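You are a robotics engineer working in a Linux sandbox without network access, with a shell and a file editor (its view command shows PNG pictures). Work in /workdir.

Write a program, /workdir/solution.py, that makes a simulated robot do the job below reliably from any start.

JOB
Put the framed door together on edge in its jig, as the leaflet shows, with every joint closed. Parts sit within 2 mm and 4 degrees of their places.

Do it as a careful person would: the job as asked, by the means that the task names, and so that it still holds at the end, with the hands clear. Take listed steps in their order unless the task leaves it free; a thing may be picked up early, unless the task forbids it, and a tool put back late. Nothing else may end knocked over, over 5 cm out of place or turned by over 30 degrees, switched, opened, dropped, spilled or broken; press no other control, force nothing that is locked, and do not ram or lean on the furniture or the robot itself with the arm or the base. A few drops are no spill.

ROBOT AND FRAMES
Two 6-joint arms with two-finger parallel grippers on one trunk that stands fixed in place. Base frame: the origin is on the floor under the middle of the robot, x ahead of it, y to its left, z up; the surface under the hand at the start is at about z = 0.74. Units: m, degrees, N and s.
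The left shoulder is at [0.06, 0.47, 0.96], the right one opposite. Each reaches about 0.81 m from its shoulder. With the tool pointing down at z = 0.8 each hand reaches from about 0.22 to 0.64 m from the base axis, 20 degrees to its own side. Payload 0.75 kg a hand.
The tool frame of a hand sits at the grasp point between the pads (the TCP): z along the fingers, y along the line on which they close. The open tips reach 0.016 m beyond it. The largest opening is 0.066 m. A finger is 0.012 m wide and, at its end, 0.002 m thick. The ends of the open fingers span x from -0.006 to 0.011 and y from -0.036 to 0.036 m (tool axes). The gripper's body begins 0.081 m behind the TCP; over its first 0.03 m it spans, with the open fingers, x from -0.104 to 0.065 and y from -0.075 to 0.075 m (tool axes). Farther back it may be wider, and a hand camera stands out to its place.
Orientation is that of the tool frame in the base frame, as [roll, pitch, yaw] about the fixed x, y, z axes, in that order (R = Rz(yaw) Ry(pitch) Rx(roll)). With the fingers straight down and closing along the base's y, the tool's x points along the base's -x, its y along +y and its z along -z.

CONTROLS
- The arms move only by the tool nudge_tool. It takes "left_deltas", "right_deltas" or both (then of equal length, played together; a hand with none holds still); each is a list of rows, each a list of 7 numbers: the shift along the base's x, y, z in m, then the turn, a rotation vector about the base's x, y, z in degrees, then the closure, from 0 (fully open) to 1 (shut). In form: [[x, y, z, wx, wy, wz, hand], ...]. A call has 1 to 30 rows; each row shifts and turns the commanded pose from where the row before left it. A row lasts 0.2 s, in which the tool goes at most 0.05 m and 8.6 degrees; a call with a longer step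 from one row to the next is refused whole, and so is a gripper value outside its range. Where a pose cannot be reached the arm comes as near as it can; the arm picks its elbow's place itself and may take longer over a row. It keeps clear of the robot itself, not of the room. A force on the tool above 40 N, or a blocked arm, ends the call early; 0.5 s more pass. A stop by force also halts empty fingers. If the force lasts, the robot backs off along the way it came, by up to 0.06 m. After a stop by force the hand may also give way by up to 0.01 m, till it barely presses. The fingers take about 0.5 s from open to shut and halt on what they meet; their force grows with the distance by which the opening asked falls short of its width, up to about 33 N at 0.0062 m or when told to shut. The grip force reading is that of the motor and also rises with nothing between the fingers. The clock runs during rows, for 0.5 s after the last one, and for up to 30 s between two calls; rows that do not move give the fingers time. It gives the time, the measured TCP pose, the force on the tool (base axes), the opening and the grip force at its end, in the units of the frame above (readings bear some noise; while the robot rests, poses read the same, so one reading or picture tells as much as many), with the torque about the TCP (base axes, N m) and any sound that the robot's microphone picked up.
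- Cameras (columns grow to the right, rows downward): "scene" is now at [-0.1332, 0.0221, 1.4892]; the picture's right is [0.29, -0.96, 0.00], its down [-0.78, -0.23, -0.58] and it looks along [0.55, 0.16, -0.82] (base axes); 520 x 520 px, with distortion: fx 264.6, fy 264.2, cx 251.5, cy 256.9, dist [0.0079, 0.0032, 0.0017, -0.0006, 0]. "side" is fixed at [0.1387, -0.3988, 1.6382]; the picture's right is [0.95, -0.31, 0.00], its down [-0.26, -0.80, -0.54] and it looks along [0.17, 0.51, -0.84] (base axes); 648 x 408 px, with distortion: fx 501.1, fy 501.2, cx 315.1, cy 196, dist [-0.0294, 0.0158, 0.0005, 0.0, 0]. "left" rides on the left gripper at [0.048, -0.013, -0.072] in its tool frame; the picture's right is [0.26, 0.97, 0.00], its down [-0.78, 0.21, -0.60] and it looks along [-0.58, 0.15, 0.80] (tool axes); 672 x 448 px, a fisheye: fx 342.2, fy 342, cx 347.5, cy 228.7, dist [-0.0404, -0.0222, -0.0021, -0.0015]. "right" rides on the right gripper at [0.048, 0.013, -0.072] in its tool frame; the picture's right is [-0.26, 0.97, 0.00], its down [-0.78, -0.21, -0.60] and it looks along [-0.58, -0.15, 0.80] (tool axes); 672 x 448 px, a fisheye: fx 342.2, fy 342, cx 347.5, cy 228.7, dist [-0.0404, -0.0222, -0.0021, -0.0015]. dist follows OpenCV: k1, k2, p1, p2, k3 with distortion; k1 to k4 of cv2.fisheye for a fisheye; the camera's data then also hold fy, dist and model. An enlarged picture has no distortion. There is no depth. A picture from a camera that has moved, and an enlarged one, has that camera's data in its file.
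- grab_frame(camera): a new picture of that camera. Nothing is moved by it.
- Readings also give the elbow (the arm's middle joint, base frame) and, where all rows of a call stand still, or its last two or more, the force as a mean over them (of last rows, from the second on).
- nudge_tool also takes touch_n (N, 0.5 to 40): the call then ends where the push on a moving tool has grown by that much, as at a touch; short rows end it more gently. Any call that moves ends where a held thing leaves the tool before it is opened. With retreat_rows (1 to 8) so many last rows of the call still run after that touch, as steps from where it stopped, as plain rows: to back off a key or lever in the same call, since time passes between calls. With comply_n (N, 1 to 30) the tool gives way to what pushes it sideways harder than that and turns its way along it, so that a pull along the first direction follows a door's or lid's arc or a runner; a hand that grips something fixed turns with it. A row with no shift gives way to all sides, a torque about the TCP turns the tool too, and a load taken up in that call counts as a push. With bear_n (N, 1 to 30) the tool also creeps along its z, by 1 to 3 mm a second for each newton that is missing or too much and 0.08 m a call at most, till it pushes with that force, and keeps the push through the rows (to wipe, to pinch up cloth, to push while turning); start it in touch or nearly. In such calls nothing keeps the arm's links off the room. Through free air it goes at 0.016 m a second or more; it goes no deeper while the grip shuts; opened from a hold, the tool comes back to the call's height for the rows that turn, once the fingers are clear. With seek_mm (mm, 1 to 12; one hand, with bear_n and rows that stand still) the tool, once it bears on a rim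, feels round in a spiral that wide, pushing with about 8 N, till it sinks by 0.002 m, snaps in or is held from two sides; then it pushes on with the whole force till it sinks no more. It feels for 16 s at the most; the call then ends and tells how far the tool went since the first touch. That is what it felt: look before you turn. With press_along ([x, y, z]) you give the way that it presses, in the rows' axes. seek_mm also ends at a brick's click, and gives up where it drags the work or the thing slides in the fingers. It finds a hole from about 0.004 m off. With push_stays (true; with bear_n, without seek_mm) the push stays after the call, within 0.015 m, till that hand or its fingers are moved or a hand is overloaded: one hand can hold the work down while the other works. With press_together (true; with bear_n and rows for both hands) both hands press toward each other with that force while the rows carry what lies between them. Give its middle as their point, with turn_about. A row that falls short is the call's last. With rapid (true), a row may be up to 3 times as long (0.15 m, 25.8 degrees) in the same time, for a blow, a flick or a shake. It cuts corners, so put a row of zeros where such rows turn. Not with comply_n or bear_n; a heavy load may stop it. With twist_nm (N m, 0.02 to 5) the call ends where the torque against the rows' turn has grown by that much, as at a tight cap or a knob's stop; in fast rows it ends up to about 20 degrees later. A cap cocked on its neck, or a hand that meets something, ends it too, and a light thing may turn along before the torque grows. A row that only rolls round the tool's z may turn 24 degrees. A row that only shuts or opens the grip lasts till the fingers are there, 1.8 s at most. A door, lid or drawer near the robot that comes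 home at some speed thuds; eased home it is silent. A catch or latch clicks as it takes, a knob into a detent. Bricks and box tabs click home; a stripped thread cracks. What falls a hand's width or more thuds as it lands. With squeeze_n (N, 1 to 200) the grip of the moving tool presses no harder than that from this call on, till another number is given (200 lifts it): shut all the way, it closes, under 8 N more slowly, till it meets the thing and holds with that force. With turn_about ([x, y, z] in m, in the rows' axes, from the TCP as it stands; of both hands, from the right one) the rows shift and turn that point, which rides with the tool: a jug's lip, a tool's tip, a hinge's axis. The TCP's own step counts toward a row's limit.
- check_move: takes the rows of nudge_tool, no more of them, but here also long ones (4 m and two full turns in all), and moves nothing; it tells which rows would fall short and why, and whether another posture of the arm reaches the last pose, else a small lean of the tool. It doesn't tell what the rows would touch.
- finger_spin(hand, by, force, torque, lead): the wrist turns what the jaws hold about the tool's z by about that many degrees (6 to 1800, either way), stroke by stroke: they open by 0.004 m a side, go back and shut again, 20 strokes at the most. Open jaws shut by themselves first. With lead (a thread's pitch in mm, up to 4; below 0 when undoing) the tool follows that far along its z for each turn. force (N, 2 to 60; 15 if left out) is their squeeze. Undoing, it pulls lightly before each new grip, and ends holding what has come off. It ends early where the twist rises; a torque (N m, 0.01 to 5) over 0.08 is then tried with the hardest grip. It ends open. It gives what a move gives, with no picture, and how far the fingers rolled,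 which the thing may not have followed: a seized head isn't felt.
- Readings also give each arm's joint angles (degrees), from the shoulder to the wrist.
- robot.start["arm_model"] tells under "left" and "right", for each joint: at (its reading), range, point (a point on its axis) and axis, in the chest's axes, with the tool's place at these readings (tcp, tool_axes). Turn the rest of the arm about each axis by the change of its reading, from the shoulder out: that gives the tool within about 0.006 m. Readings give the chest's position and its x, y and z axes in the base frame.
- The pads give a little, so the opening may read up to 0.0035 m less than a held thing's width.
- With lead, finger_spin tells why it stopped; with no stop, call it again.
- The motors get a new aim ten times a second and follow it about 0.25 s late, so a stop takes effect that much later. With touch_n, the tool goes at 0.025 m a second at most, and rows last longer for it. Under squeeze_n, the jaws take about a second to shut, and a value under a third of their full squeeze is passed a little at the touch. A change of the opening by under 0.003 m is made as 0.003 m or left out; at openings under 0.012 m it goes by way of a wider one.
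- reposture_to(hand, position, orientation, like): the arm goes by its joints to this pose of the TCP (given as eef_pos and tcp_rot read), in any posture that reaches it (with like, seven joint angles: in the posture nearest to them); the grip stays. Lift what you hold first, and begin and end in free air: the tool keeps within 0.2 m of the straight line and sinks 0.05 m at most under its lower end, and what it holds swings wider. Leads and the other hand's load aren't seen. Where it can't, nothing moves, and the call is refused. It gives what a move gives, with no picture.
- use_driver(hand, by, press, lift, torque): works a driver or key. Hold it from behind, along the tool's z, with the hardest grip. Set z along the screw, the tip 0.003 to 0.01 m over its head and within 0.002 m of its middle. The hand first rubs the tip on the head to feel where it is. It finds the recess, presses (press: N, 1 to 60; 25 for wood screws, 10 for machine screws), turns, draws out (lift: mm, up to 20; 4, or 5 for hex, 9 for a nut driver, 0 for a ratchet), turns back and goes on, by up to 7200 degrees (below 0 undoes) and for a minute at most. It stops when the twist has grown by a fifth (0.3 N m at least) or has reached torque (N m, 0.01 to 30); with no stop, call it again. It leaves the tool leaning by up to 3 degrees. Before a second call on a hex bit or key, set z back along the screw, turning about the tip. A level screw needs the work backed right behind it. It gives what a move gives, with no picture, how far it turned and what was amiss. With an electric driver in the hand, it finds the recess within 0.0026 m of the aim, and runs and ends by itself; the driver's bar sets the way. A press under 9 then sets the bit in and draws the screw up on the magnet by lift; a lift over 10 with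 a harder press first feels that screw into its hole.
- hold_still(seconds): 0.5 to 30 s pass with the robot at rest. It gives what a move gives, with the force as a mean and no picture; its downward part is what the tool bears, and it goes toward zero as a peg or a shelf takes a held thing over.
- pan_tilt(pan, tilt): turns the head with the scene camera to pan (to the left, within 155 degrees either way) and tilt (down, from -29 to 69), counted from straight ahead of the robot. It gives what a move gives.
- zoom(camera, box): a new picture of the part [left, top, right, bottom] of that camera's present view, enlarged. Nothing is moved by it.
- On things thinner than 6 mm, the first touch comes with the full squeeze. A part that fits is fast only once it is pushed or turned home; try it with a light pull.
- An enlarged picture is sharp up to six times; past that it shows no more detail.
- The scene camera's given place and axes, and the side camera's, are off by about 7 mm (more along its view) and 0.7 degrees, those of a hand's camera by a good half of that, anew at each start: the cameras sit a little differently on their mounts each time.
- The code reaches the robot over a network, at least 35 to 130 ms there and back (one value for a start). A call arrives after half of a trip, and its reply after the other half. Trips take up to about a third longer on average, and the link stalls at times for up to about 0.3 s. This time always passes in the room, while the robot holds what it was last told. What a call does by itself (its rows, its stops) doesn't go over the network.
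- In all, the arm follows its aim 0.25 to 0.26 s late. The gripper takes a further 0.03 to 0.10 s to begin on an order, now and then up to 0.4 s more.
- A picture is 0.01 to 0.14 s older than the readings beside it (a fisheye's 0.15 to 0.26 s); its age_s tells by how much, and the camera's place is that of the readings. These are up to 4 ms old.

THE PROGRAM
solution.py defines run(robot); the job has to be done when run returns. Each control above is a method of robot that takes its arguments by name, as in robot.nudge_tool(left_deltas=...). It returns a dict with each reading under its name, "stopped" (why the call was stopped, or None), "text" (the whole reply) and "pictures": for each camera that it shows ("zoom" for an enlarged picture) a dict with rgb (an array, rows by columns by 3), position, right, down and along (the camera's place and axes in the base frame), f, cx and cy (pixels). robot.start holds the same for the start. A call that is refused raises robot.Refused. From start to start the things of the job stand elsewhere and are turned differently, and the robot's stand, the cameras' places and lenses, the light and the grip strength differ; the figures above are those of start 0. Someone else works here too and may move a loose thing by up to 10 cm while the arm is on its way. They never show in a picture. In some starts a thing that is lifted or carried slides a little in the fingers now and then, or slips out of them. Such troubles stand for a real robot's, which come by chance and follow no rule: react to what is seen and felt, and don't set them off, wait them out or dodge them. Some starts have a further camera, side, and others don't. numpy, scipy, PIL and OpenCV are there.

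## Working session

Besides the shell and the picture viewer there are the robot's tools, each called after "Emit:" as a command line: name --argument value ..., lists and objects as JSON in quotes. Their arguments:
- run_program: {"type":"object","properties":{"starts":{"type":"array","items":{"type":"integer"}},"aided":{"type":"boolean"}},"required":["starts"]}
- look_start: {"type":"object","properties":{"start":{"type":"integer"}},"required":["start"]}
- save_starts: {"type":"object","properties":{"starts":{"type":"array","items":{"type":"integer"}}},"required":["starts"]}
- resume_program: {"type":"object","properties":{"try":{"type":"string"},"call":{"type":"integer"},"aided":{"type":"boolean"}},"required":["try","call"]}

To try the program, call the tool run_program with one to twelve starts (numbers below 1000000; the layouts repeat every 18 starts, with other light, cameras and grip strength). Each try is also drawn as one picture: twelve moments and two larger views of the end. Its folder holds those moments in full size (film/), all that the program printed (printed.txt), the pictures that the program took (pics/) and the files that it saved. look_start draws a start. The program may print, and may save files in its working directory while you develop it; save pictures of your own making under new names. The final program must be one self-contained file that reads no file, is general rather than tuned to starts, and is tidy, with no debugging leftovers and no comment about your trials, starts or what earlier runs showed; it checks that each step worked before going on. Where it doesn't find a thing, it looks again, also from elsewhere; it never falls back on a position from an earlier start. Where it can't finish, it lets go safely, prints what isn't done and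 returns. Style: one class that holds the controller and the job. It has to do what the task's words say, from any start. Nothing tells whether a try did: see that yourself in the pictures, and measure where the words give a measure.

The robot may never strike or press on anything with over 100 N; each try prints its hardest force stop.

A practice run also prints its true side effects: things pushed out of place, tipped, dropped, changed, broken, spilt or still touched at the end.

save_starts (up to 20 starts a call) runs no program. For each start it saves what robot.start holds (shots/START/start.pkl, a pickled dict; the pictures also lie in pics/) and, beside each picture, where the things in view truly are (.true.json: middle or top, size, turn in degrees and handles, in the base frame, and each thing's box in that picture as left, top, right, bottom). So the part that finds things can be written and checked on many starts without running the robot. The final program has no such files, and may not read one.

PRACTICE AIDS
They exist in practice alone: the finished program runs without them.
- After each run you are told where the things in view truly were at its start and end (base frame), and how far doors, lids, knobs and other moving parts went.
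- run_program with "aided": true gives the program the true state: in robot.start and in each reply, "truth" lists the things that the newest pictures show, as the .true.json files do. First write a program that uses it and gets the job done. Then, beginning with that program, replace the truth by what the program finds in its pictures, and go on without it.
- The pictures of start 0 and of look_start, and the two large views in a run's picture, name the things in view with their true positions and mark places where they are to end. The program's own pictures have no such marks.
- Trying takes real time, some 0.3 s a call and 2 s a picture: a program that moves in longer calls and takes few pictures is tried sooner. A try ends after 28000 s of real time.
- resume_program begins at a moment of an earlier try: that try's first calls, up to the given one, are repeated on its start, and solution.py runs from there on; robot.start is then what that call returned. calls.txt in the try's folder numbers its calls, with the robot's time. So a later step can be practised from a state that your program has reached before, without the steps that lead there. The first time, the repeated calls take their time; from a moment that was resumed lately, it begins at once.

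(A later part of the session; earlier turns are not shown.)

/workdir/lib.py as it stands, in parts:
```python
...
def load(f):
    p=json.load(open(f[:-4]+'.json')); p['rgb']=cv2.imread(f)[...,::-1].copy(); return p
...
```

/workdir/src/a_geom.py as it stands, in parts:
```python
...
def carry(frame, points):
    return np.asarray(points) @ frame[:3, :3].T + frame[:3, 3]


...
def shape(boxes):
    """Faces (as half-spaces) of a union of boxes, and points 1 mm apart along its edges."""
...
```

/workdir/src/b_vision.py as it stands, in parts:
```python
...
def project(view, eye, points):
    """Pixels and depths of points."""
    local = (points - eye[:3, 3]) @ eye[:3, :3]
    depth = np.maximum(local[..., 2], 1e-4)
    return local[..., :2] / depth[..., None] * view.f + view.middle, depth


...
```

View /workdir/v/a.png

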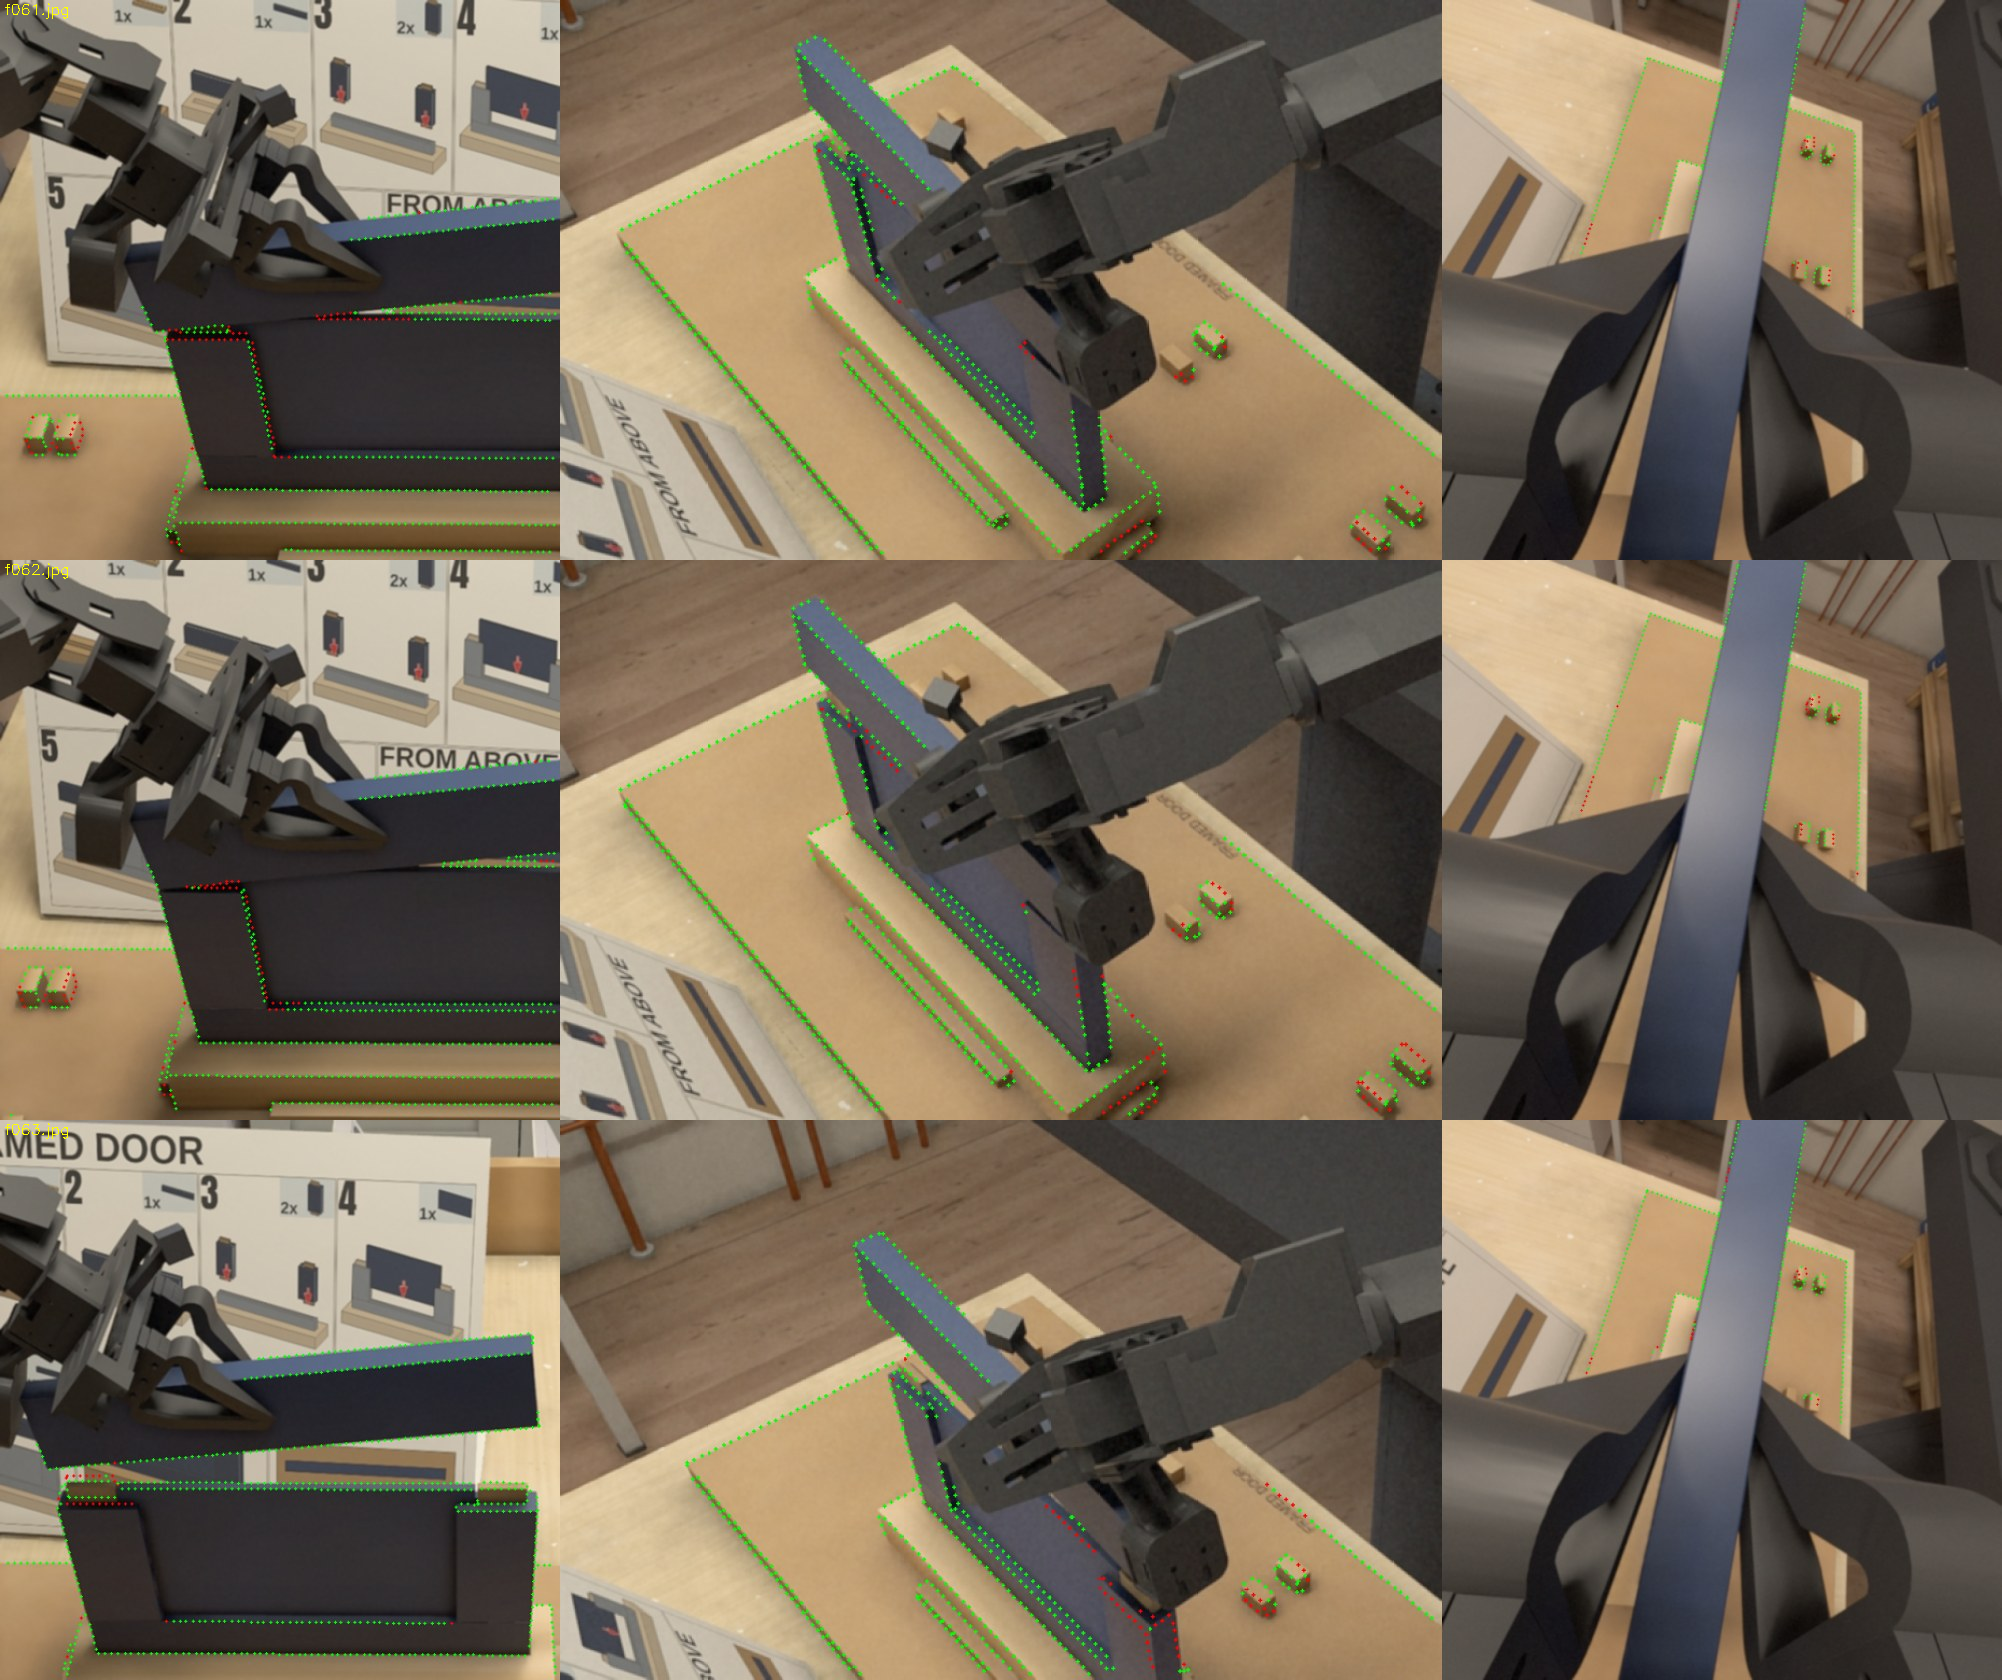

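```bash
cd /workdir; cat >> lib.py <<'E'
import os
class Replay:
    """Serves the recorded zoom pictures from a call on."""
    def __init__(s,run,calls): s.run,s.calls=run,calls
    def zoom(s,camera,box):
        s.calls+=1; f=glob.glob(f'{s.run}/pics/{s.calls:03d}_*.png'); assert len(f)==1,(s.calls,f)
        return {'pictures':{'zoom':load(f[0])}}
class Off(DoorBuilder):
    def note(s,*a): print(*a)
    def fit_all(s,v,b):
        s.fit=super().fit_all(v,b); s.views=v; return s.fit
class Unp(pickle.Unpickler):
    def find_class(s,m,n): return globals()[n] if n in('Belief',) else super().find_class(m,n)
def restore(f,cls=Off):
    st,calls,extra=Unp(open(f,'rb')).load(); job=cls.__new__(cls); job.__dict__.update(st)
    for c,p in job.lenses.items(): p['rgb']=np.broadcast_to(np.uint8(0),p['shape'])
    job.robot=Replay(os.path.dirname(f),calls); return job,extra
def draw_fit(poses, fit, path):
    ims = []
    for v in {id(e.view): e.view for e in fit.edges}.values():
        im = (255 * (np.clip(v.image[..., ::-1], 0, 255) / 255) ** 0.7).astype(np.uint8).copy()
        for e in fit.edges:
            if e.view is v:
                for p, m, w in zip(project(v, poses[v.camera], carry(poses[e.name], e.local))[0], e.miss, e.weight):
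                    cv2.circle(im, (int(round(p[0])), int(round(p[1]))), 1, (0, 255, 0) if abs(m) < 1.2 and w > 0.03 else (0, 0, 255), -1)
        ims.append(cv2.resize(im, (int(560 * im.shape[1] / im.shape[0]), 560), interpolation=cv2.INTER_AREA))
    cv2.imwrite(path, np.hstack(ims))
E
grep -B7 -m1 "no free way" runs/016_start2/log.txt | cut -c1-200; grep -B4 -m1 "no free way" runs/016_start4/log.txt | cut -c1-250; ls runs/016_start2/pics | sed -n '20,26p'; grep -h "misfit.*rail" runs/016_start[2457]/log.txt | cut -c1-80 | awk 'NR%3==0'
```

```text
  f010 c56 t=73.0 lower s=0.91/841(e24/33) left=0.82/659 lcam[1.2 0.7 0.5 0.1 0.2 0.1]
      groove 313
      TRUE [-215.  137.    8.] yaw84.0 tilt0 err[-0.9 -0.8  0.2] 
  find_camera left 0.59 [ 0.56  1.49  0.8  -0.18  0.12 -0.25]
  f011 c63 t=80.5 lower s=0.90/549(e23/26) left=0.76/387 lcam[ 1.6  0.4  0.4  0.1  0.3 -0.4]
      groove 199
      TRUE [-214.  137.   27.] yaw83.0 tilt1 err[-0.7 -0.1 -0.6] grip[0. 0. 0. 0. 0. 0.] F[-0.2, -0.1, -3.8]
TROUBLE no free way for the left arm
      TRUE [  10. -222.   -8.] yaw-90.0 tilt90 err[ 1.4 -0.   0.9] 
  f031 c184 t=217.8 first r=0.73/324(e184/244) right=0.73/427 rcam[-0.5 -1.1  0.2  0.1 -0.1  0.4]
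      groove 154
      TRUE [  10. -223.    9.] yaw-90.0 tilt90 err[ 1.2 -0.1  0.3] grip[0. 0. 0. 0. 0. 0.] F[1.5, 0.9, -2.8]
TROUBLE no free way for the left arm
009_zoom.png
010_zoom.json
010_zoom.png
011_zoom.json
011_zoom.png
012_zoom.json
012_zoom.png
  misfit first rail [  98.94   10.28 -103.32] [149.11  67.86 160.85]
  misfit second rail [-0.1   0.6   0.16] [0.26 0.91 0.21]
  misfit first rail [ 1.39 -0.01 -0.45] [1.49 0.27 0.48]
  misfit second rail [ 184.     10.   -102.83] [234.07  67.52 160.4 ]
  misfit second rail [-0.24  0.82 -0.13] [0.42 1.32 0.23]
  misfit first rail [0.15 0.26 0.68] [0.31 0.48 0.76]
  misfit second rail [ 0.51  0.4  -0.03] [0.74 0.53 0.13]
  misfit first rail [ 0.37 -0.31  1.11] [0.49 0.7  1.17]
  misfit second rail [ 184.75    9.84 -103.23] [234.97  67.44 160.8 ]
  misfit first rail [-0.3   0.05  0.36] [0.37 0.12 0.39]
  misfit second rail [ 0.18 -0.36  0.23] [0.36 0.47 0.32]
  misfit first rail [  99.42   11.17 -103.41] [149.47  68.69 160.92]
  misfit second rail [0.03 0.03 0.54] [0.27 0.55 0.66]
  misfit first rail [-0.46  0.05  0.06] [0.57 0.25 0.12]
  misfit second rail [ 0.26 -0.21  0.91] [0.34 0.48 0.93]
```

```bash
cd /workdir && ls && wc -l src/* && cat build.sh sum.sh lib.py
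```

```text
__pycache__
build.sh
dev0.py
kin.py
lib.py
main1.py
main2.py
main3.py
model0.py
mont.py
pics
runs
shots
solution.py
src
src_v1
start0
sum.sh
t1.py
t10.py
t2.py
t3.py
t4.py
t5.py
t6.py
t7.py
t8.py
t9.py
v
vfit.py
  146 src/a_geom.py
  147 src/b_vision.py
   72 src/c_arm.py
   53 src/d_things.py
   95 src/e_fit.py
  132 src/f_search.py
   65 src/g_grasps.py
  489 src/m_class.py
  356 src/n_job.py
    4 src/y_run.py
  134 src/z_dev.py
 1693 total
#!/bin/bash
# build.sh [main.py] : dev build; build.sh final : final build
cd /workdir
if [ "$1" = final ]; then cat src/[a-y]_*.py | grep -v '# DEV$' > solution.py; else
cat src/[a-x]_*.py src/z_dev.py > solution.py
{ echo "DEV_MAIN = r'''"; cat "${1:-main3.py}"; echo "'''"; } >> solution.py; fi
python3 -m py_compile solution.py
#!/bin/bash
# sum.sh NNN : short summary of the runs with that number
for d in /workdir/runs/$1_start*; do echo "== $(basename $d) $(grep ^cpu $d/log.txt | cut -c1-8) pecks: $(grep '^peck' $d/log.txt | awk '{print $2}' | uniq -c | tr -s ' \n' ' ')"; grep -E 'TROUBLE|Error|rescue' $d/log.txt | uniq -c | cut -c5-${2:-130} | head -${3:-7}; done
import glob,json,pickle,time,sys
exec(compile(''.join(open(f).read() for f in sorted(glob.glob('/workdir/src/[a-x]_*.py'))),'/workdir/solution.py','exec'))
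np.set_printoptions(precision=2,suppress=True,linewidth=170)
U=np.r_[[1e3]*3,[1/DEG]*3]
def load(f):
    p=json.load(open(f[:-4]+'.json')); p['rgb']=cv2.imread(f)[...,::-1].copy(); return p
def bgr(v): return np.ascontiguousarray(np.clip(v.image[...,::-1],0,255)).astype(np.uint8)
def outline(im,v,eye,placed,col=(0,255,255)):
    H,W=im.shape[:2]; u,w=np.meshgrid(np.arange(0,W,2),np.arange(0,H,2)); px=np.c_[u.ravel(),w.ravel()]
    m=(cast(solids(placed),eye[:3,3],pixel_rays(v,eye,px))[1]>0).reshape(u.shape).astype(np.uint8)
    c,_=cv2.findContours(cv2.resize(m,(W,H),interpolation=cv2.INTER_NEAREST),cv2.RETR_LIST,cv2.CHAIN_APPROX_NONE); cv2.drawContours(im,c,-1,col,1); return im
def fake(s):
    st=pickle.load(open(f'/workdir/shots/{s}/start.pkl','rb')); job=DoorBuilder(SimpleNamespace(start=st))
    th=json.load(open(f'/workdir/shots/{s}/pics/000_scene.true.json'))['things']+json.load(open(f'/workdir/shots/{s}/pics/000_side.true.json'))['things']
    j=[t for t in th if t['name']=='door jig'][0]['centre']; B=pose((j[0]-.05,j[1],.758),turn(-90*DEG*Z))
    job.poses={n:B@HOMES[n] for n in FORMS}
    t=[t for t in th if t['name']=='door stile' and t['tilt']<5][0]; job.poses['lower stile']=pose(t['centre'],turn(t['yaw']*DEG*Z))
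    return job
import os
class Replay:
    """Serves the recorded zoom pictures from a call on."""
    def __init__(s,run,calls): s.run,s.calls=run,calls
    def zoom(s,camera,box):
        s.calls+=1; f=glob.glob(f'{s.run}/pics/{s.calls:03d}_*.png'); assert len(f)==1,(s.calls,f)
        return {'pictures':{'zoom':load(f[0])}}
class Off(DoorBuilder):
    def note(s,*a): print(*a)
    def fit_all(s,v,b):
        s.fit=super().fit_all(v,b); s.views=v; return s.fit
class Unp(pickle.Unpickler):
    def find_class(s,m,n): return globals()[n] if n in('Belief',) else super().find_class(m,n)
def restore(f,cls=Off):
    st,calls,extra=Unp(open(f,'rb')).load(); job=cls.__new__(cls); job.__dict__.update(st)
    for c,p in job.lenses.items(): p['rgb']=np.broadcast_to(np.uint8(0),p['shape'])
    job.robot=Replay(os.path.dirname(f),calls); return job,extra
def draw_fit(poses, fit, path):
    ims = []
    for v in {id(e.view): e.view for e in fit.edges}.values():
        im = (255 * (np.clip(v.image[..., ::-1], 0, 255) / 255) ** 0.7).astype(np.uint8).copy()
        for e in fit.edges:
            if e.view is v:
                for p, m, w in zip(project(v, poses[v.camera], carry(poses[e.name], e.local))[0], e.miss, e.weight):
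                    cv2.circle(im, (int(round(p[0])), int(round(p[1]))), 1, (0, 255, 0) if abs(m) < 1.2 and w > 0.03 else (0, 0, 255), -1)
        ims.append(cv2.resize(im, (int(560 * im.shape[1] / im.shape[0]), 560), interpolation=cv2.INTER_AREA))
    cv2.imwrite(path, np.hstack(ims))
```

```bash
cd /workdir && cat src/a_geom* src/b_vision* src/c_arm* src/d_things*
```

```text
"""Puts a framed door together on edge in its jig."""
import heapq
import itertools
from collections import Counter, namedtuple
from types import SimpleNamespace

import cv2
import numpy as np
from scipy.spatial.transform import Rotation

MM = 1e-3
DEG = np.pi / 180
X, Y, Z = np.eye(3)
HANDS = ("left", "right")
BLUE, WOOD, BOARD, ROBOT = 1, 2, 3, 4
DOWN = np.diag([-1.0, 1.0, -1.0])
WORK_MIDDLE = np.array([0.45, 0.0, 0.758])
ROUNDS = 24


# ---------------------------------------------------------------- poses

def turn(vector):
    """Rotation matrix of a rotation vector."""
    return cv2.Rodrigues(np.array(vector, float))[0]


def turn_vector(matrix):
    return Rotation.from_matrix(matrix).as_rotvec()


def pose(place=(0, 0, 0), axes=np.eye(3)):
    result = np.eye(4)
    result[:3, :3], result[:3, 3] = axes, place
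    return result


def inverse(frame):
    return pose(-frame[:3, :3].T @ frame[:3, 3], frame[:3, :3].T)


def carry(frame, points):
    return np.asarray(points) @ frame[:3, :3].T + frame[:3, 3]


def moved(frame, step):
    """The frame shifted by step[:3] and turned about its own origin by step[3:], in outer axes."""
    return pose(frame[:3, 3] + step[:3], turn(step[3:]) @ frame[:3, :3])


def step_between(start, end):
    return np.r_[end[:3, 3] - start[:3, 3], turn_vector(end[:3, :3] @ start[:3, :3].T)]


def shifted(frame, shift):
    return pose(frame[:3, 3] + shift, frame[:3, :3])


def swung(frame, pivot, vector):
    """The frame turned about a point of the outer frame."""
    axes = turn(vector)
    return pose(pivot - axes @ pivot, axes) @ frame


def levered(lever):
    """How a step of a frame moves another one that rides on it at the end of a lever."""
    return np.block([[np.eye(3), np.cross(lever, np.eye(3))], [np.zeros((3, 3)), np.eye(3)]])


def unit(vectors):
    return vectors / np.maximum(np.linalg.norm(vectors, axis=-1, keepdims=True), 1e-12)


# ---------------------------------------------------------------- shapes

def box(x, y, z, paint):
    """A box given by its spans in mm."""
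    spans = np.sort(np.array([x, y, z], float), axis=1) * MM
    return spans[:, 0], spans[:, 1], paint


def trough(length, width, height, slot_length, slot_width, depth, paint):
    """A bar with a closed slot in its top, as five boxes about its middle."""
    a, b, c, d, e = length / 2, width / 2, height / 2, slot_length / 2, slot_width / 2
    boxes = [box((-a, a), (-b, b), (-c, c - depth), paint)]
    for side in (-1, 1):
        boxes.append(box((-a, a), (side * e, side * b), (-c, c), paint))
        boxes.append(box((side * d, side * a), (-b, b), (-c, c), paint))
    return boxes


def shape(boxes):
    """Faces (as half-spaces) of a union of boxes, and points 1 mm apart along its edges."""
    low, high, paint = (np.array(column) for column in zip(*boxes))
    cuts = [np.unique(np.r_[low[:, axis], high[:, axis]].round(7)) for axis in range(3)]
    middles = np.stack(np.meshgrid(*[(c[1:] + c[:-1]) / 2 for c in cuts], indexing="ij"), -1)[..., None, :]
    filled = np.pad(((middles > low) & (middles < high)).all(-1).any(-1), 1).astype(int)
    points, tangents, outline = [], [], []
    for axis in range(3):
        others = [a for a in range(3) if a != axis]
        cells = filled.transpose(axis, *others)
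        around = cells[:, 1:, 1:] + cells[:, 1:, :-1] + cells[:, :-1, 1:] + cells[:, :-1, :-1]
        change = np.diff(around % 2, axis=0).transpose(1, 2, 0)
        for (j, k, first), (_, _, last) in zip(np.argwhere(change > 0), np.argwhere(change < 0)):
            along = np.arange(cuts[axis][first] + 0.7 * MM, cuts[axis][last] - 0.5 * MM, MM)
            line = np.empty((len(along), 3))
            line[:, axis], line[:, others] = along, (cuts[others[0]][j], cuts[others[1]][k])
            points.append(line)
            outline.append(line[np.linspace(0, len(line) - 1, len(line) // 12 + 2).astype(int)] if len(line) > 5 else line[:0])
            tangents.append(np.tile(np.eye(3)[axis], (len(along), 1)))
    return SimpleNamespace(
        normals=np.tile(np.r_[np.eye(3), -np.eye(3)], (len(low), 1, 1)), offsets=np.c_[high, -low], paint=paint,
        points=np.concatenate(points), tangents=np.concatenate(tangents), outline=np.concatenate(outline),
        half=np.abs(np.r_[low, high]).max(0), body=np.abs(np.r_[low, high][np.tile(paint == paint[0], 2)]).max(0))


def solids(placed):
    """All convex pieces of some (shape, pose) pairs, in the outer frame."""
    normals = [form.normals @ frame[:3, :3].T for form, frame in placed]
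    offsets = [form.offsets + n @ frame[:3, 3] for (form, frame), n in zip(placed, normals)]
    return SimpleNamespace(normals=np.concatenate(normals), offsets=np.concatenate(offsets),
                           paint=np.concatenate([form.paint for form, _ in placed]))


def cast(pieces, origin, rays):
    """Distance, paint and face normal of what each ray meets first."""
    normals = pieces.normals.transpose(1, 0, 2).astype(np.float32)
    room = (pieces.offsets - pieces.normals @ origin).T.astype(np.float32)[:, :, None]
    closing = normals @ rays.T.astype(np.float32)
    reach = room / np.where(closing == 0, np.float32(1e-12), closing)
    entries = np.where(closing < 0, reach, -np.inf)
    enter, leave = entries.max(0), np.where(closing >= 0, reach, np.inf).min(0)
    distance = np.where((enter < leave) & (enter > 0), enter, 9.0)
    piece, index = distance.argmin(0), np.arange(len(rays))
    face = entries[:, piece, index].argmax(0)
    distance = distance[piece, index]
    return distance, np.where(distance < 9, pieces.paint[piece], 0), pieces.normals[piece, face]


def clearance(placed, pieces):
    """About the least distance from the edges of some placed shapes to the pieces; below 0 where they overlap."""
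    points = np.concatenate([carry(frame, form.outline) for form, frame in placed]).astype(np.float32)
    normals, offsets = pieces.normals.astype(np.float32), pieces.offsets.astype(np.float32)
    middle = points.mean(0)
    near = (normals @ middle - offsets).max(1) < np.linalg.norm(points - middle, axis=1).max() + 0.05
    return (normals[near].transpose(1, 0, 2) @ points.T - offsets[near].T[:, :, None]).max(0).min(initial=0.05)


# ---------------------------------------------------------------- pictures

def camera_pose(picture):
    axes = np.array([picture["right"], picture["down"], picture["along"]], float).T
    return pose(picture["position"], Rotation.from_matrix(axes).as_matrix())


def lens_pixels(lens, points):
    """Where points, given in a camera's frame, show in its unenlarged picture."""
    radius = np.maximum(np.hypot(points[:, 0], points[:, 1]), 1e-9)
    angle = np.minimum(np.arctan2(radius, points[:, 2]), 1.15)
    if lens["model"] == "fisheye":
        spread = angle * np.polyval([*lens["dist"][::-1], 1], angle ** 2)
    else:
        spread = np.tan(angle)
    return points[:, :2] * (spread / radius)[:, None] * lens["f"] + (lens["cx"], lens["cy"])


def make_view(camera, picture, hiding):
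    """An enlarged picture, made ready for finding edges, with the robot's bodies that may hide things in it."""
    image = cv2.GaussianBlur(np.asarray(picture["rgb"], np.float32), (0, 0), 0.8)
    return SimpleNamespace(camera=camera, image=image, f=picture["f"], size=np.array(image.shape[1::-1]),
                           middle=np.array([picture["cx"], picture["cy"]]) - 0.5, hiding=hiding)


def seen_in(view, poses):
    """All the pieces that may show in a view."""
    return solids([(FORMS[name], poses[name]) for name in FORMS if name in poses] + view.hiding)


def project(view, eye, points):
    """Pixels and depths of points."""
    local = (points - eye[:3, 3]) @ eye[:3, :3]
    depth = np.maximum(local[..., 2], 1e-4)
    return local[..., :2] / depth[..., None] * view.f + view.middle, depth


def pixel_rays(view, eye, pixels):
    return unit(np.c_[(pixels - view.middle) / view.f, np.ones(len(pixels))] @ eye[:3, :3].T)


def look_up(image, pixels):
    pixels = pixels.astype(np.float32)
    return cv2.remap(image, pixels[..., 0], pixels[..., 1], cv2.INTER_LINEAR, borderMode=cv2.BORDER_REPLICATE)


def tones(colours):
    """Log brightness and blueness of colours."""
    red, green, blue = np.moveaxis(colours, -1, 0)
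    return np.stack([np.log(red + green + blue + 30), np.log((blue + 10) / (red + 10))], -1)


def expected_tones(paint, normal):
    up = np.clip(normal[:, 2], 0, 1)
    brightness = np.choose(paint, [0 * up, 4.7 + 0.9 * up, 5.4 + 0.9 * up, 5.2 + 0.9 * up, 4.4 + 0 * up])
    blueness = np.choose(paint, [0 * up, 0.1 + 0.3 * up, -0.8 + 0.2 * up, -0.8 + 0.2 * up, -0.2 + 0 * up])
    return np.stack([brightness, blueness], -1)


def visible_edges(view, eye, form, frame, pieces, spacing):
    """Points on the edges of a shape that show plainly in a view, with the change of tone across each."""
    points, tangents = carry(frame, form.points), form.tangents @ frame[:3, :3].T
    pixels, depth = project(view, eye, points)
    along = project(view, eye, points + MM * tangents)[0] - pixels
    inside = (depth > 0.01) & ((pixels > 4) & (pixels < view.size - 5)).all(1)
    length = np.cumsum(np.minimum(np.linalg.norm(along, axis=1), spacing) * inside)
    index = np.flatnonzero(np.diff(length // spacing, prepend=0))
    offset = points[index] - eye[:3, 3]
    distance = np.linalg.norm(offset, axis=1)
    index = index[cast(pieces, eye[:3, 3], unit(offset))[0] > distance - 0.3 * MM]
    across = unit(along[index]) @ [[0, 1], [-1, 0]]
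    beside = pixels[index] + np.array([-2.5, -0.5, 0.5, 2.5])[:, None, None] * across
    hits = cast(pieces, eye[:3, 3], pixel_rays(view, eye, beside.reshape(-1, 2)))
    distance, paint, normal = (hit.reshape(4, len(index), *hit.shape[1:]) for hit in hits)
    same = (paint[1:] == paint[:-1]) & ((normal[1:] * normal[:-1]).sum(-1) > 0.9)
    plain = same[0] & same[2] & (paint != ROBOT).all(0)
    plain &= ~same[1] | ((np.abs(distance[1] - distance[2]) > 8 * MM) & (paint[1] != BLUE))
    change = expected_tones(paint[2], normal[2]) - expected_tones(paint[1], normal[1])
    change[(paint[1:3] == 0).any(0)] = 0
    index = index[plain]
    return SimpleNamespace(local=form.points[index], pixels=pixels[index], across=across[plain], change=change[plain],
                           short=form.tangents[index, form.half.argmax()] == 0)


def find_edges(view, edges, reach):
    """Adds to each edge point the likeliest edges of the picture within reach: their offsets and merits."""
    offsets = np.arange(-reach - 3, reach + 4)
    line = edges.pixels[:, None] + offsets[:, None] * edges.across[:, None]
    along = (edges.across @ [[0, 1], [-1, 0]])[:, None]
    colours = sum(look_up(view.image, line + slide * along) for slide in (-1.5, 0, 1.5)) / 3
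    slope = np.linalg.norm(colours[:, 2:] - colours[:, :-2], axis=-1)
    before, here, after = slope[:, 1:-3], slope[:, 2:-2], slope[:, 3:-1]
    tone = tones(colours)
    change = tone[:, 5:-1] - tone[:, 1:-5]
    size = np.linalg.norm(change, axis=-1)
    merit = size / (size + 0.15) * np.clip(here / 6 - 0.4, 0, 1)
    agreement = (unit(change) * unit(edges.change)[:, None]).sum(-1)
    sureness = np.clip(np.linalg.norm(edges.change, axis=1) / 0.8, 0, 1)[:, None]
    merit *= 0.6 * (1 - sureness) + sureness * np.clip(0.35 + 0.75 * agreement, 0, 1)
    merit *= (here >= before) & (here > after) & ((line > 1) & (line < view.size - 2)).all(-1)[:, 3:-3]
    place = offsets[3:-3] + (after - before) / np.maximum(2 * (2 * here - before - after), 1e-3)
    best = np.argsort(-merit, axis=1)[:, :6]
    edges.merits = np.take_along_axis(merit, best, 1)
    edges.offsets = np.where(edges.merits > 0, np.take_along_axis(place, best, 1), 999)


def edge_motion(view, eye, frame, edges):
    """How far each edge point has moved across its edge, and how it moves with its body and with the camera."""
    points = carry(frame, edges.local)
    pixels, depth = project(view, eye, points)
    lean = ((pixels - view.middle) * edges.across).sum(1)
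    slope = (np.c_[edges.across * view.f, -lean] / depth[:, None]) @ eye[:3, :3].T
    with_body = np.c_[slope, np.cross(points - frame[:3, 3], slope)]
    with_eye = -np.c_[slope, np.cross(points - eye[:3, 3], slope)]
    return ((pixels - edges.pixels) * edges.across).sum(1), with_body, with_eye


def match(offsets, merits, moved_by, blur):
    """For each edge point the picture's edge that suits it best: how far off it is, and a weight."""
    misses = offsets - moved_by[..., None]
    weights = merits * np.exp(-0.5 * np.minimum((misses / blur) ** 2, 50))
    best = weights.argmax(-1)[..., None]
    return np.take_along_axis(misses, best, -1)[..., 0], np.take_along_axis(weights, best, -1)[..., 0]


def best_step(offsets, merits, slopes, spread, reach):
    """Searches the step, within about its spread, that lays the most edge points on edges of the pictures."""
    slopes = slopes @ spread
    grid = np.arange(-reach, reach + 1)
    rows = np.arange(len(slopes))
    random = np.random.default_rng(0)
    steps = random.normal(size=(3000, slopes.shape[1]))
    steps[0] = 0
    widest = max(reach / 10, 2.0)
    evidence = match(offsets[:, None], merits[:, None], np.tile(grid, (len(rows), 1)), widest)[1]
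    evidence = np.pad(evidence, ((0, 0), (1, 1)))
    index = np.clip(np.rint(steps @ slopes.T).astype(int) + reach + 1, 0, 2 * reach + 2)
    steps = steps[np.argsort(-evidence[rows, index].sum(1))[:40]]
    for blur in np.geomspace(1.5 * widest, 1.2, 9):
        miss, weight = match(offsets, merits, steps @ slopes.T, blur)
        weighted = slopes.T * (weight[:, None] / (4 * blur ** 2))
        pull = (weighted @ miss[..., None])[..., 0] - steps
        steps = steps + np.linalg.solve(weighted @ slopes + np.eye(steps.shape[1]), pull[..., None])[..., 0]
    score = match(offsets, merits, steps @ slopes.T, 1.5)[1].sum(1) - 0.7 * (steps ** 2).sum(1)
    return spread @ steps[score.argmax()]


# ---------------------------------------------------------------- arms

def other_hand(hand):
    return HANDS[hand == "left"]


def arm_chain(start, hand):
    """The six working joints of an arm, in the base frame."""
    model = start["arm_model"][hand]
    chest = pose(start["chest position"], Rotation.from_matrix(np.array(start["chest axes"]).T).as_matrix())
    used = np.flatnonzero(np.any(model["axis"], axis=1))
    tool = pose(model["tcp"], Rotation.from_matrix(np.array(model["tool_axes"]).T).as_matrix())
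    return SimpleNamespace(
        used=used, at=np.array(model["at"])[used] * DEG, limits=np.array(model["range"])[used].T * DEG,
        points=carry(chest, model["point"])[used], axes=unit(np.array(model["axis"])[used] @ chest[:3, :3].T),
        tool=chest @ tool)


def forward(chain, joints):
    """The tool's pose, how it moves with each joint, and a point on each joint's axis."""
    frame, axes, points = np.eye(4), np.empty((6, 3)), np.empty((6, 3))
    for joint, angle in enumerate(joints - chain.at):
        axes[joint], points[joint] = frame[:3, :3] @ chain.axes[joint], carry(frame, chain.points[joint])
        frame = swung(frame, points[joint], angle * axes[joint])
    tool = frame @ chain.tool
    return SimpleNamespace(tool=tool, points=points, axes=axes,
                           slopes=np.c_[np.cross(axes, tool[:3, 3] - points), axes].T)


def angle_about(axis, start, end):
    across = axis[[1, 2, 0]] * start[[2, 0, 1]] - axis[[2, 0, 1]] * start[[1, 2, 0]]
    return np.arctan2(across @ end, start @ end - (axis @ start) * (axis @ end))


def backward(chain, tool):
    """Joint angles that give a tool pose with the elbow up and the wrist bent down; None out of reach."""
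    axes, (_, shoulder, elbow, _, wrist, _) = chain.axes, chain.points
    motion = tool @ inverse(chain.tool)
    upper, fore, reach = elbow - shoulder, wrist - elbow, carry(motion, wrist) - shoulder
    cosine = (reach @ reach - upper @ upper - fore @ fore) / (2 * np.sqrt((upper @ upper) * (fore @ fore)))
    if abs(cosine) > 1:
        return None
    change = np.empty(6)
    change[0] = angle_about(axes[0], upper + fore, reach)
    change[2] = np.arccos(cosine) - angle_about(axes[2], upper, fore)
    waist = turn(change[0] * axes[0])
    change[1] = angle_about(axes[1], upper + turn(change[2] * axes[2]) @ fore, reach @ waist)
    rest = (waist @ turn((change[1] + change[2]) * axes[1])).T @ motion[:3, :3]
    bend = angle_about(axes[4], axes[3], axes[5])
    bent = np.arccos(np.clip(axes[3] @ rest @ axes[5], -1, 1))
    change[4] = (np.pi - bent if abs(bend - chain.at[4]) > 0.3 else bent) - chain.at[4]
    pitch = turn(change[4] * axes[4])
    change[3] = angle_about(axes[3], pitch @ axes[5], rest @ axes[5])
    change[5] = angle_about(axes[5], axes[4], (turn(change[3] * axes[3]) @ pitch).T @ rest @ axes[4])
    joints = (chain.at + change + np.pi) % (2 * np.pi) - np.pi
    for _ in range(2):
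        arm = forward(chain, joints)
        miss = step_between(arm.tool, tool)
        joints += np.linalg.solve(arm.slopes.T @ arm.slopes + 1e-6 * np.eye(6), arm.slopes.T @ miss)
    return joints


def read_joints(chain, reply, hand):
    """Joint angles from a reply, sharpened by its finer reading of the tool's place."""
    joints = np.array(reply[hand + "_joint angles"])[chain.used] * DEG
    arm = forward(chain, joints)
    tool = pose(reply[hand + "_eef_pos"], Rotation.from_euler("xyz", reply[hand + "_tcp_rot"], degrees=True).as_matrix())
    weights = np.repeat([0.1 * DEG / (0.1 * MM), 1], 3)
    slopes = arm.slopes * weights[:, None]
    return joints + np.linalg.solve(slopes.T @ slopes + np.eye(6), slopes.T @ (step_between(arm.tool, tool) * weights))


# ---------------------------------------------------------------- the things and the robot's own shape

def board_boxes():
    """The board with its holders and fences, about the middle of its top: x along it, y away from the robot."""
    boxes = [box((-350, 350), (-170, 170), (-18, 0), BOARD)]
    for end in (-1, 1):
        boxes.append(box((-100, 100), (50 + 41 * end, 50 + 52.6 * end), (0, 10), WOOD))
        boxes.append(box((166 * end, 177.6 * end), (25, 75), (0, 10), WOOD))
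        for side in (-1, 1):
            boxes.append(box((-275 + 4 * side, -275 + 15.6 * side), (50 + 58 * end, 50 + 82 * end), (0, 16), WOOD))
            for middle in (-175, 175):
                boxes.append(box((middle + 88 * end, middle + 112 * end), (-100 + 10.5 * side, -100 + 22 * side),
                                 (0, 16), WOOD))
    return boxes


def rail_boxes():
    """An upright rail with its groove toward x."""
    boxes = [box((-25, 12), (-9.5, 9.5), (-48, 48), BLUE)]
    for side in (-1, 1):
        boxes.append(box((-25, 25), (3.3 * side, 9.5 * side), (-48, 48), BLUE))
        boxes.append(box((-18.5, 12), (-2.9, 2.9), (48 * side, 60 * side), WOOD))
    return boxes


STILE = shape(trough(296, 19, 50, 284, 6.6, 13, BLUE))
RAIL = shape(rail_boxes())
FORMS = {"board": shape(board_boxes()), "jig": shape(trough(330, 80, 35, 297.2, 20.2, 20, WOOD)),
         "lower stile": STILE, "first rail": RAIL, "second rail": RAIL,
         "panel": shape([box((-110.5, 110.5), (-3, 3), (-60, 60), BLUE)]), "upper stile": STILE}
PARTS = list(FORMS)[2:]
RAILS = ("first rail", "second rail")
# Where the board has places for the things, in its own frame.
HOMES = {"board": pose(), "jig": pose((0, 0.05, 0.0175)), "lower stile": pose((-0.175, -0.1, 0.025)),
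         "first rail": pose((0.222, 0.06, 0.0095), turn(90 * DEG * X)),
         "second rail": pose((0.307, 0.06, 0.0095), turn(90 * DEG * X)),
         "panel": pose((-0.275, 0.05, 0.06), turn(90 * DEG * Z)),
         "upper stile": pose((0.175, -0.1, 0.025), turn(np.pi * X))}

# The table, and the room behind the board where the leaflet stands.
SURROUNDINGS = shape([box((-700, 700), (-350, 500), (-60, -18), BOARD), box((-400, 400), (235, 500), (-18, 260), BOARD)])

# A finger in the tool's frame, from its inner face outward: (z from, z to, x from, x to, thickness).
FINGER_SLICES = ((6, 16.5, -7.5, 11.5, 5), (-6, 6, -10, 13, 8), (-20, -6, -14, 16, 11), (-36, -20, -19, 20, 15),
                 (-55, -36, -25, 25, 20), (-82, -55, -28, 28, 26))
FINGERS = [shape([box((a, b), (0, side * thick), (low, high), ROBOT) for low, high, a, b, thick in FINGER_SLICES])
           for side in (-1, 1)]
PALM = shape([box((-28, 28), (-76, 76), (-116, -80), ROBOT), box((-32, 32), (-35, 35), (-225, -116), ROBOT),
              box((-106, -28), (-27, 27), (-150, -88), ROBOT), box((28, 68), (-27, 27), (-98, -66), ROBOT)])
LINK = shape([box((-25, 325), (-42, 42), (-35, 35), ROBOT)])
STAND = shape([box((-400, 198), (-600, 600), (-180, -155), ROBOT)])
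```

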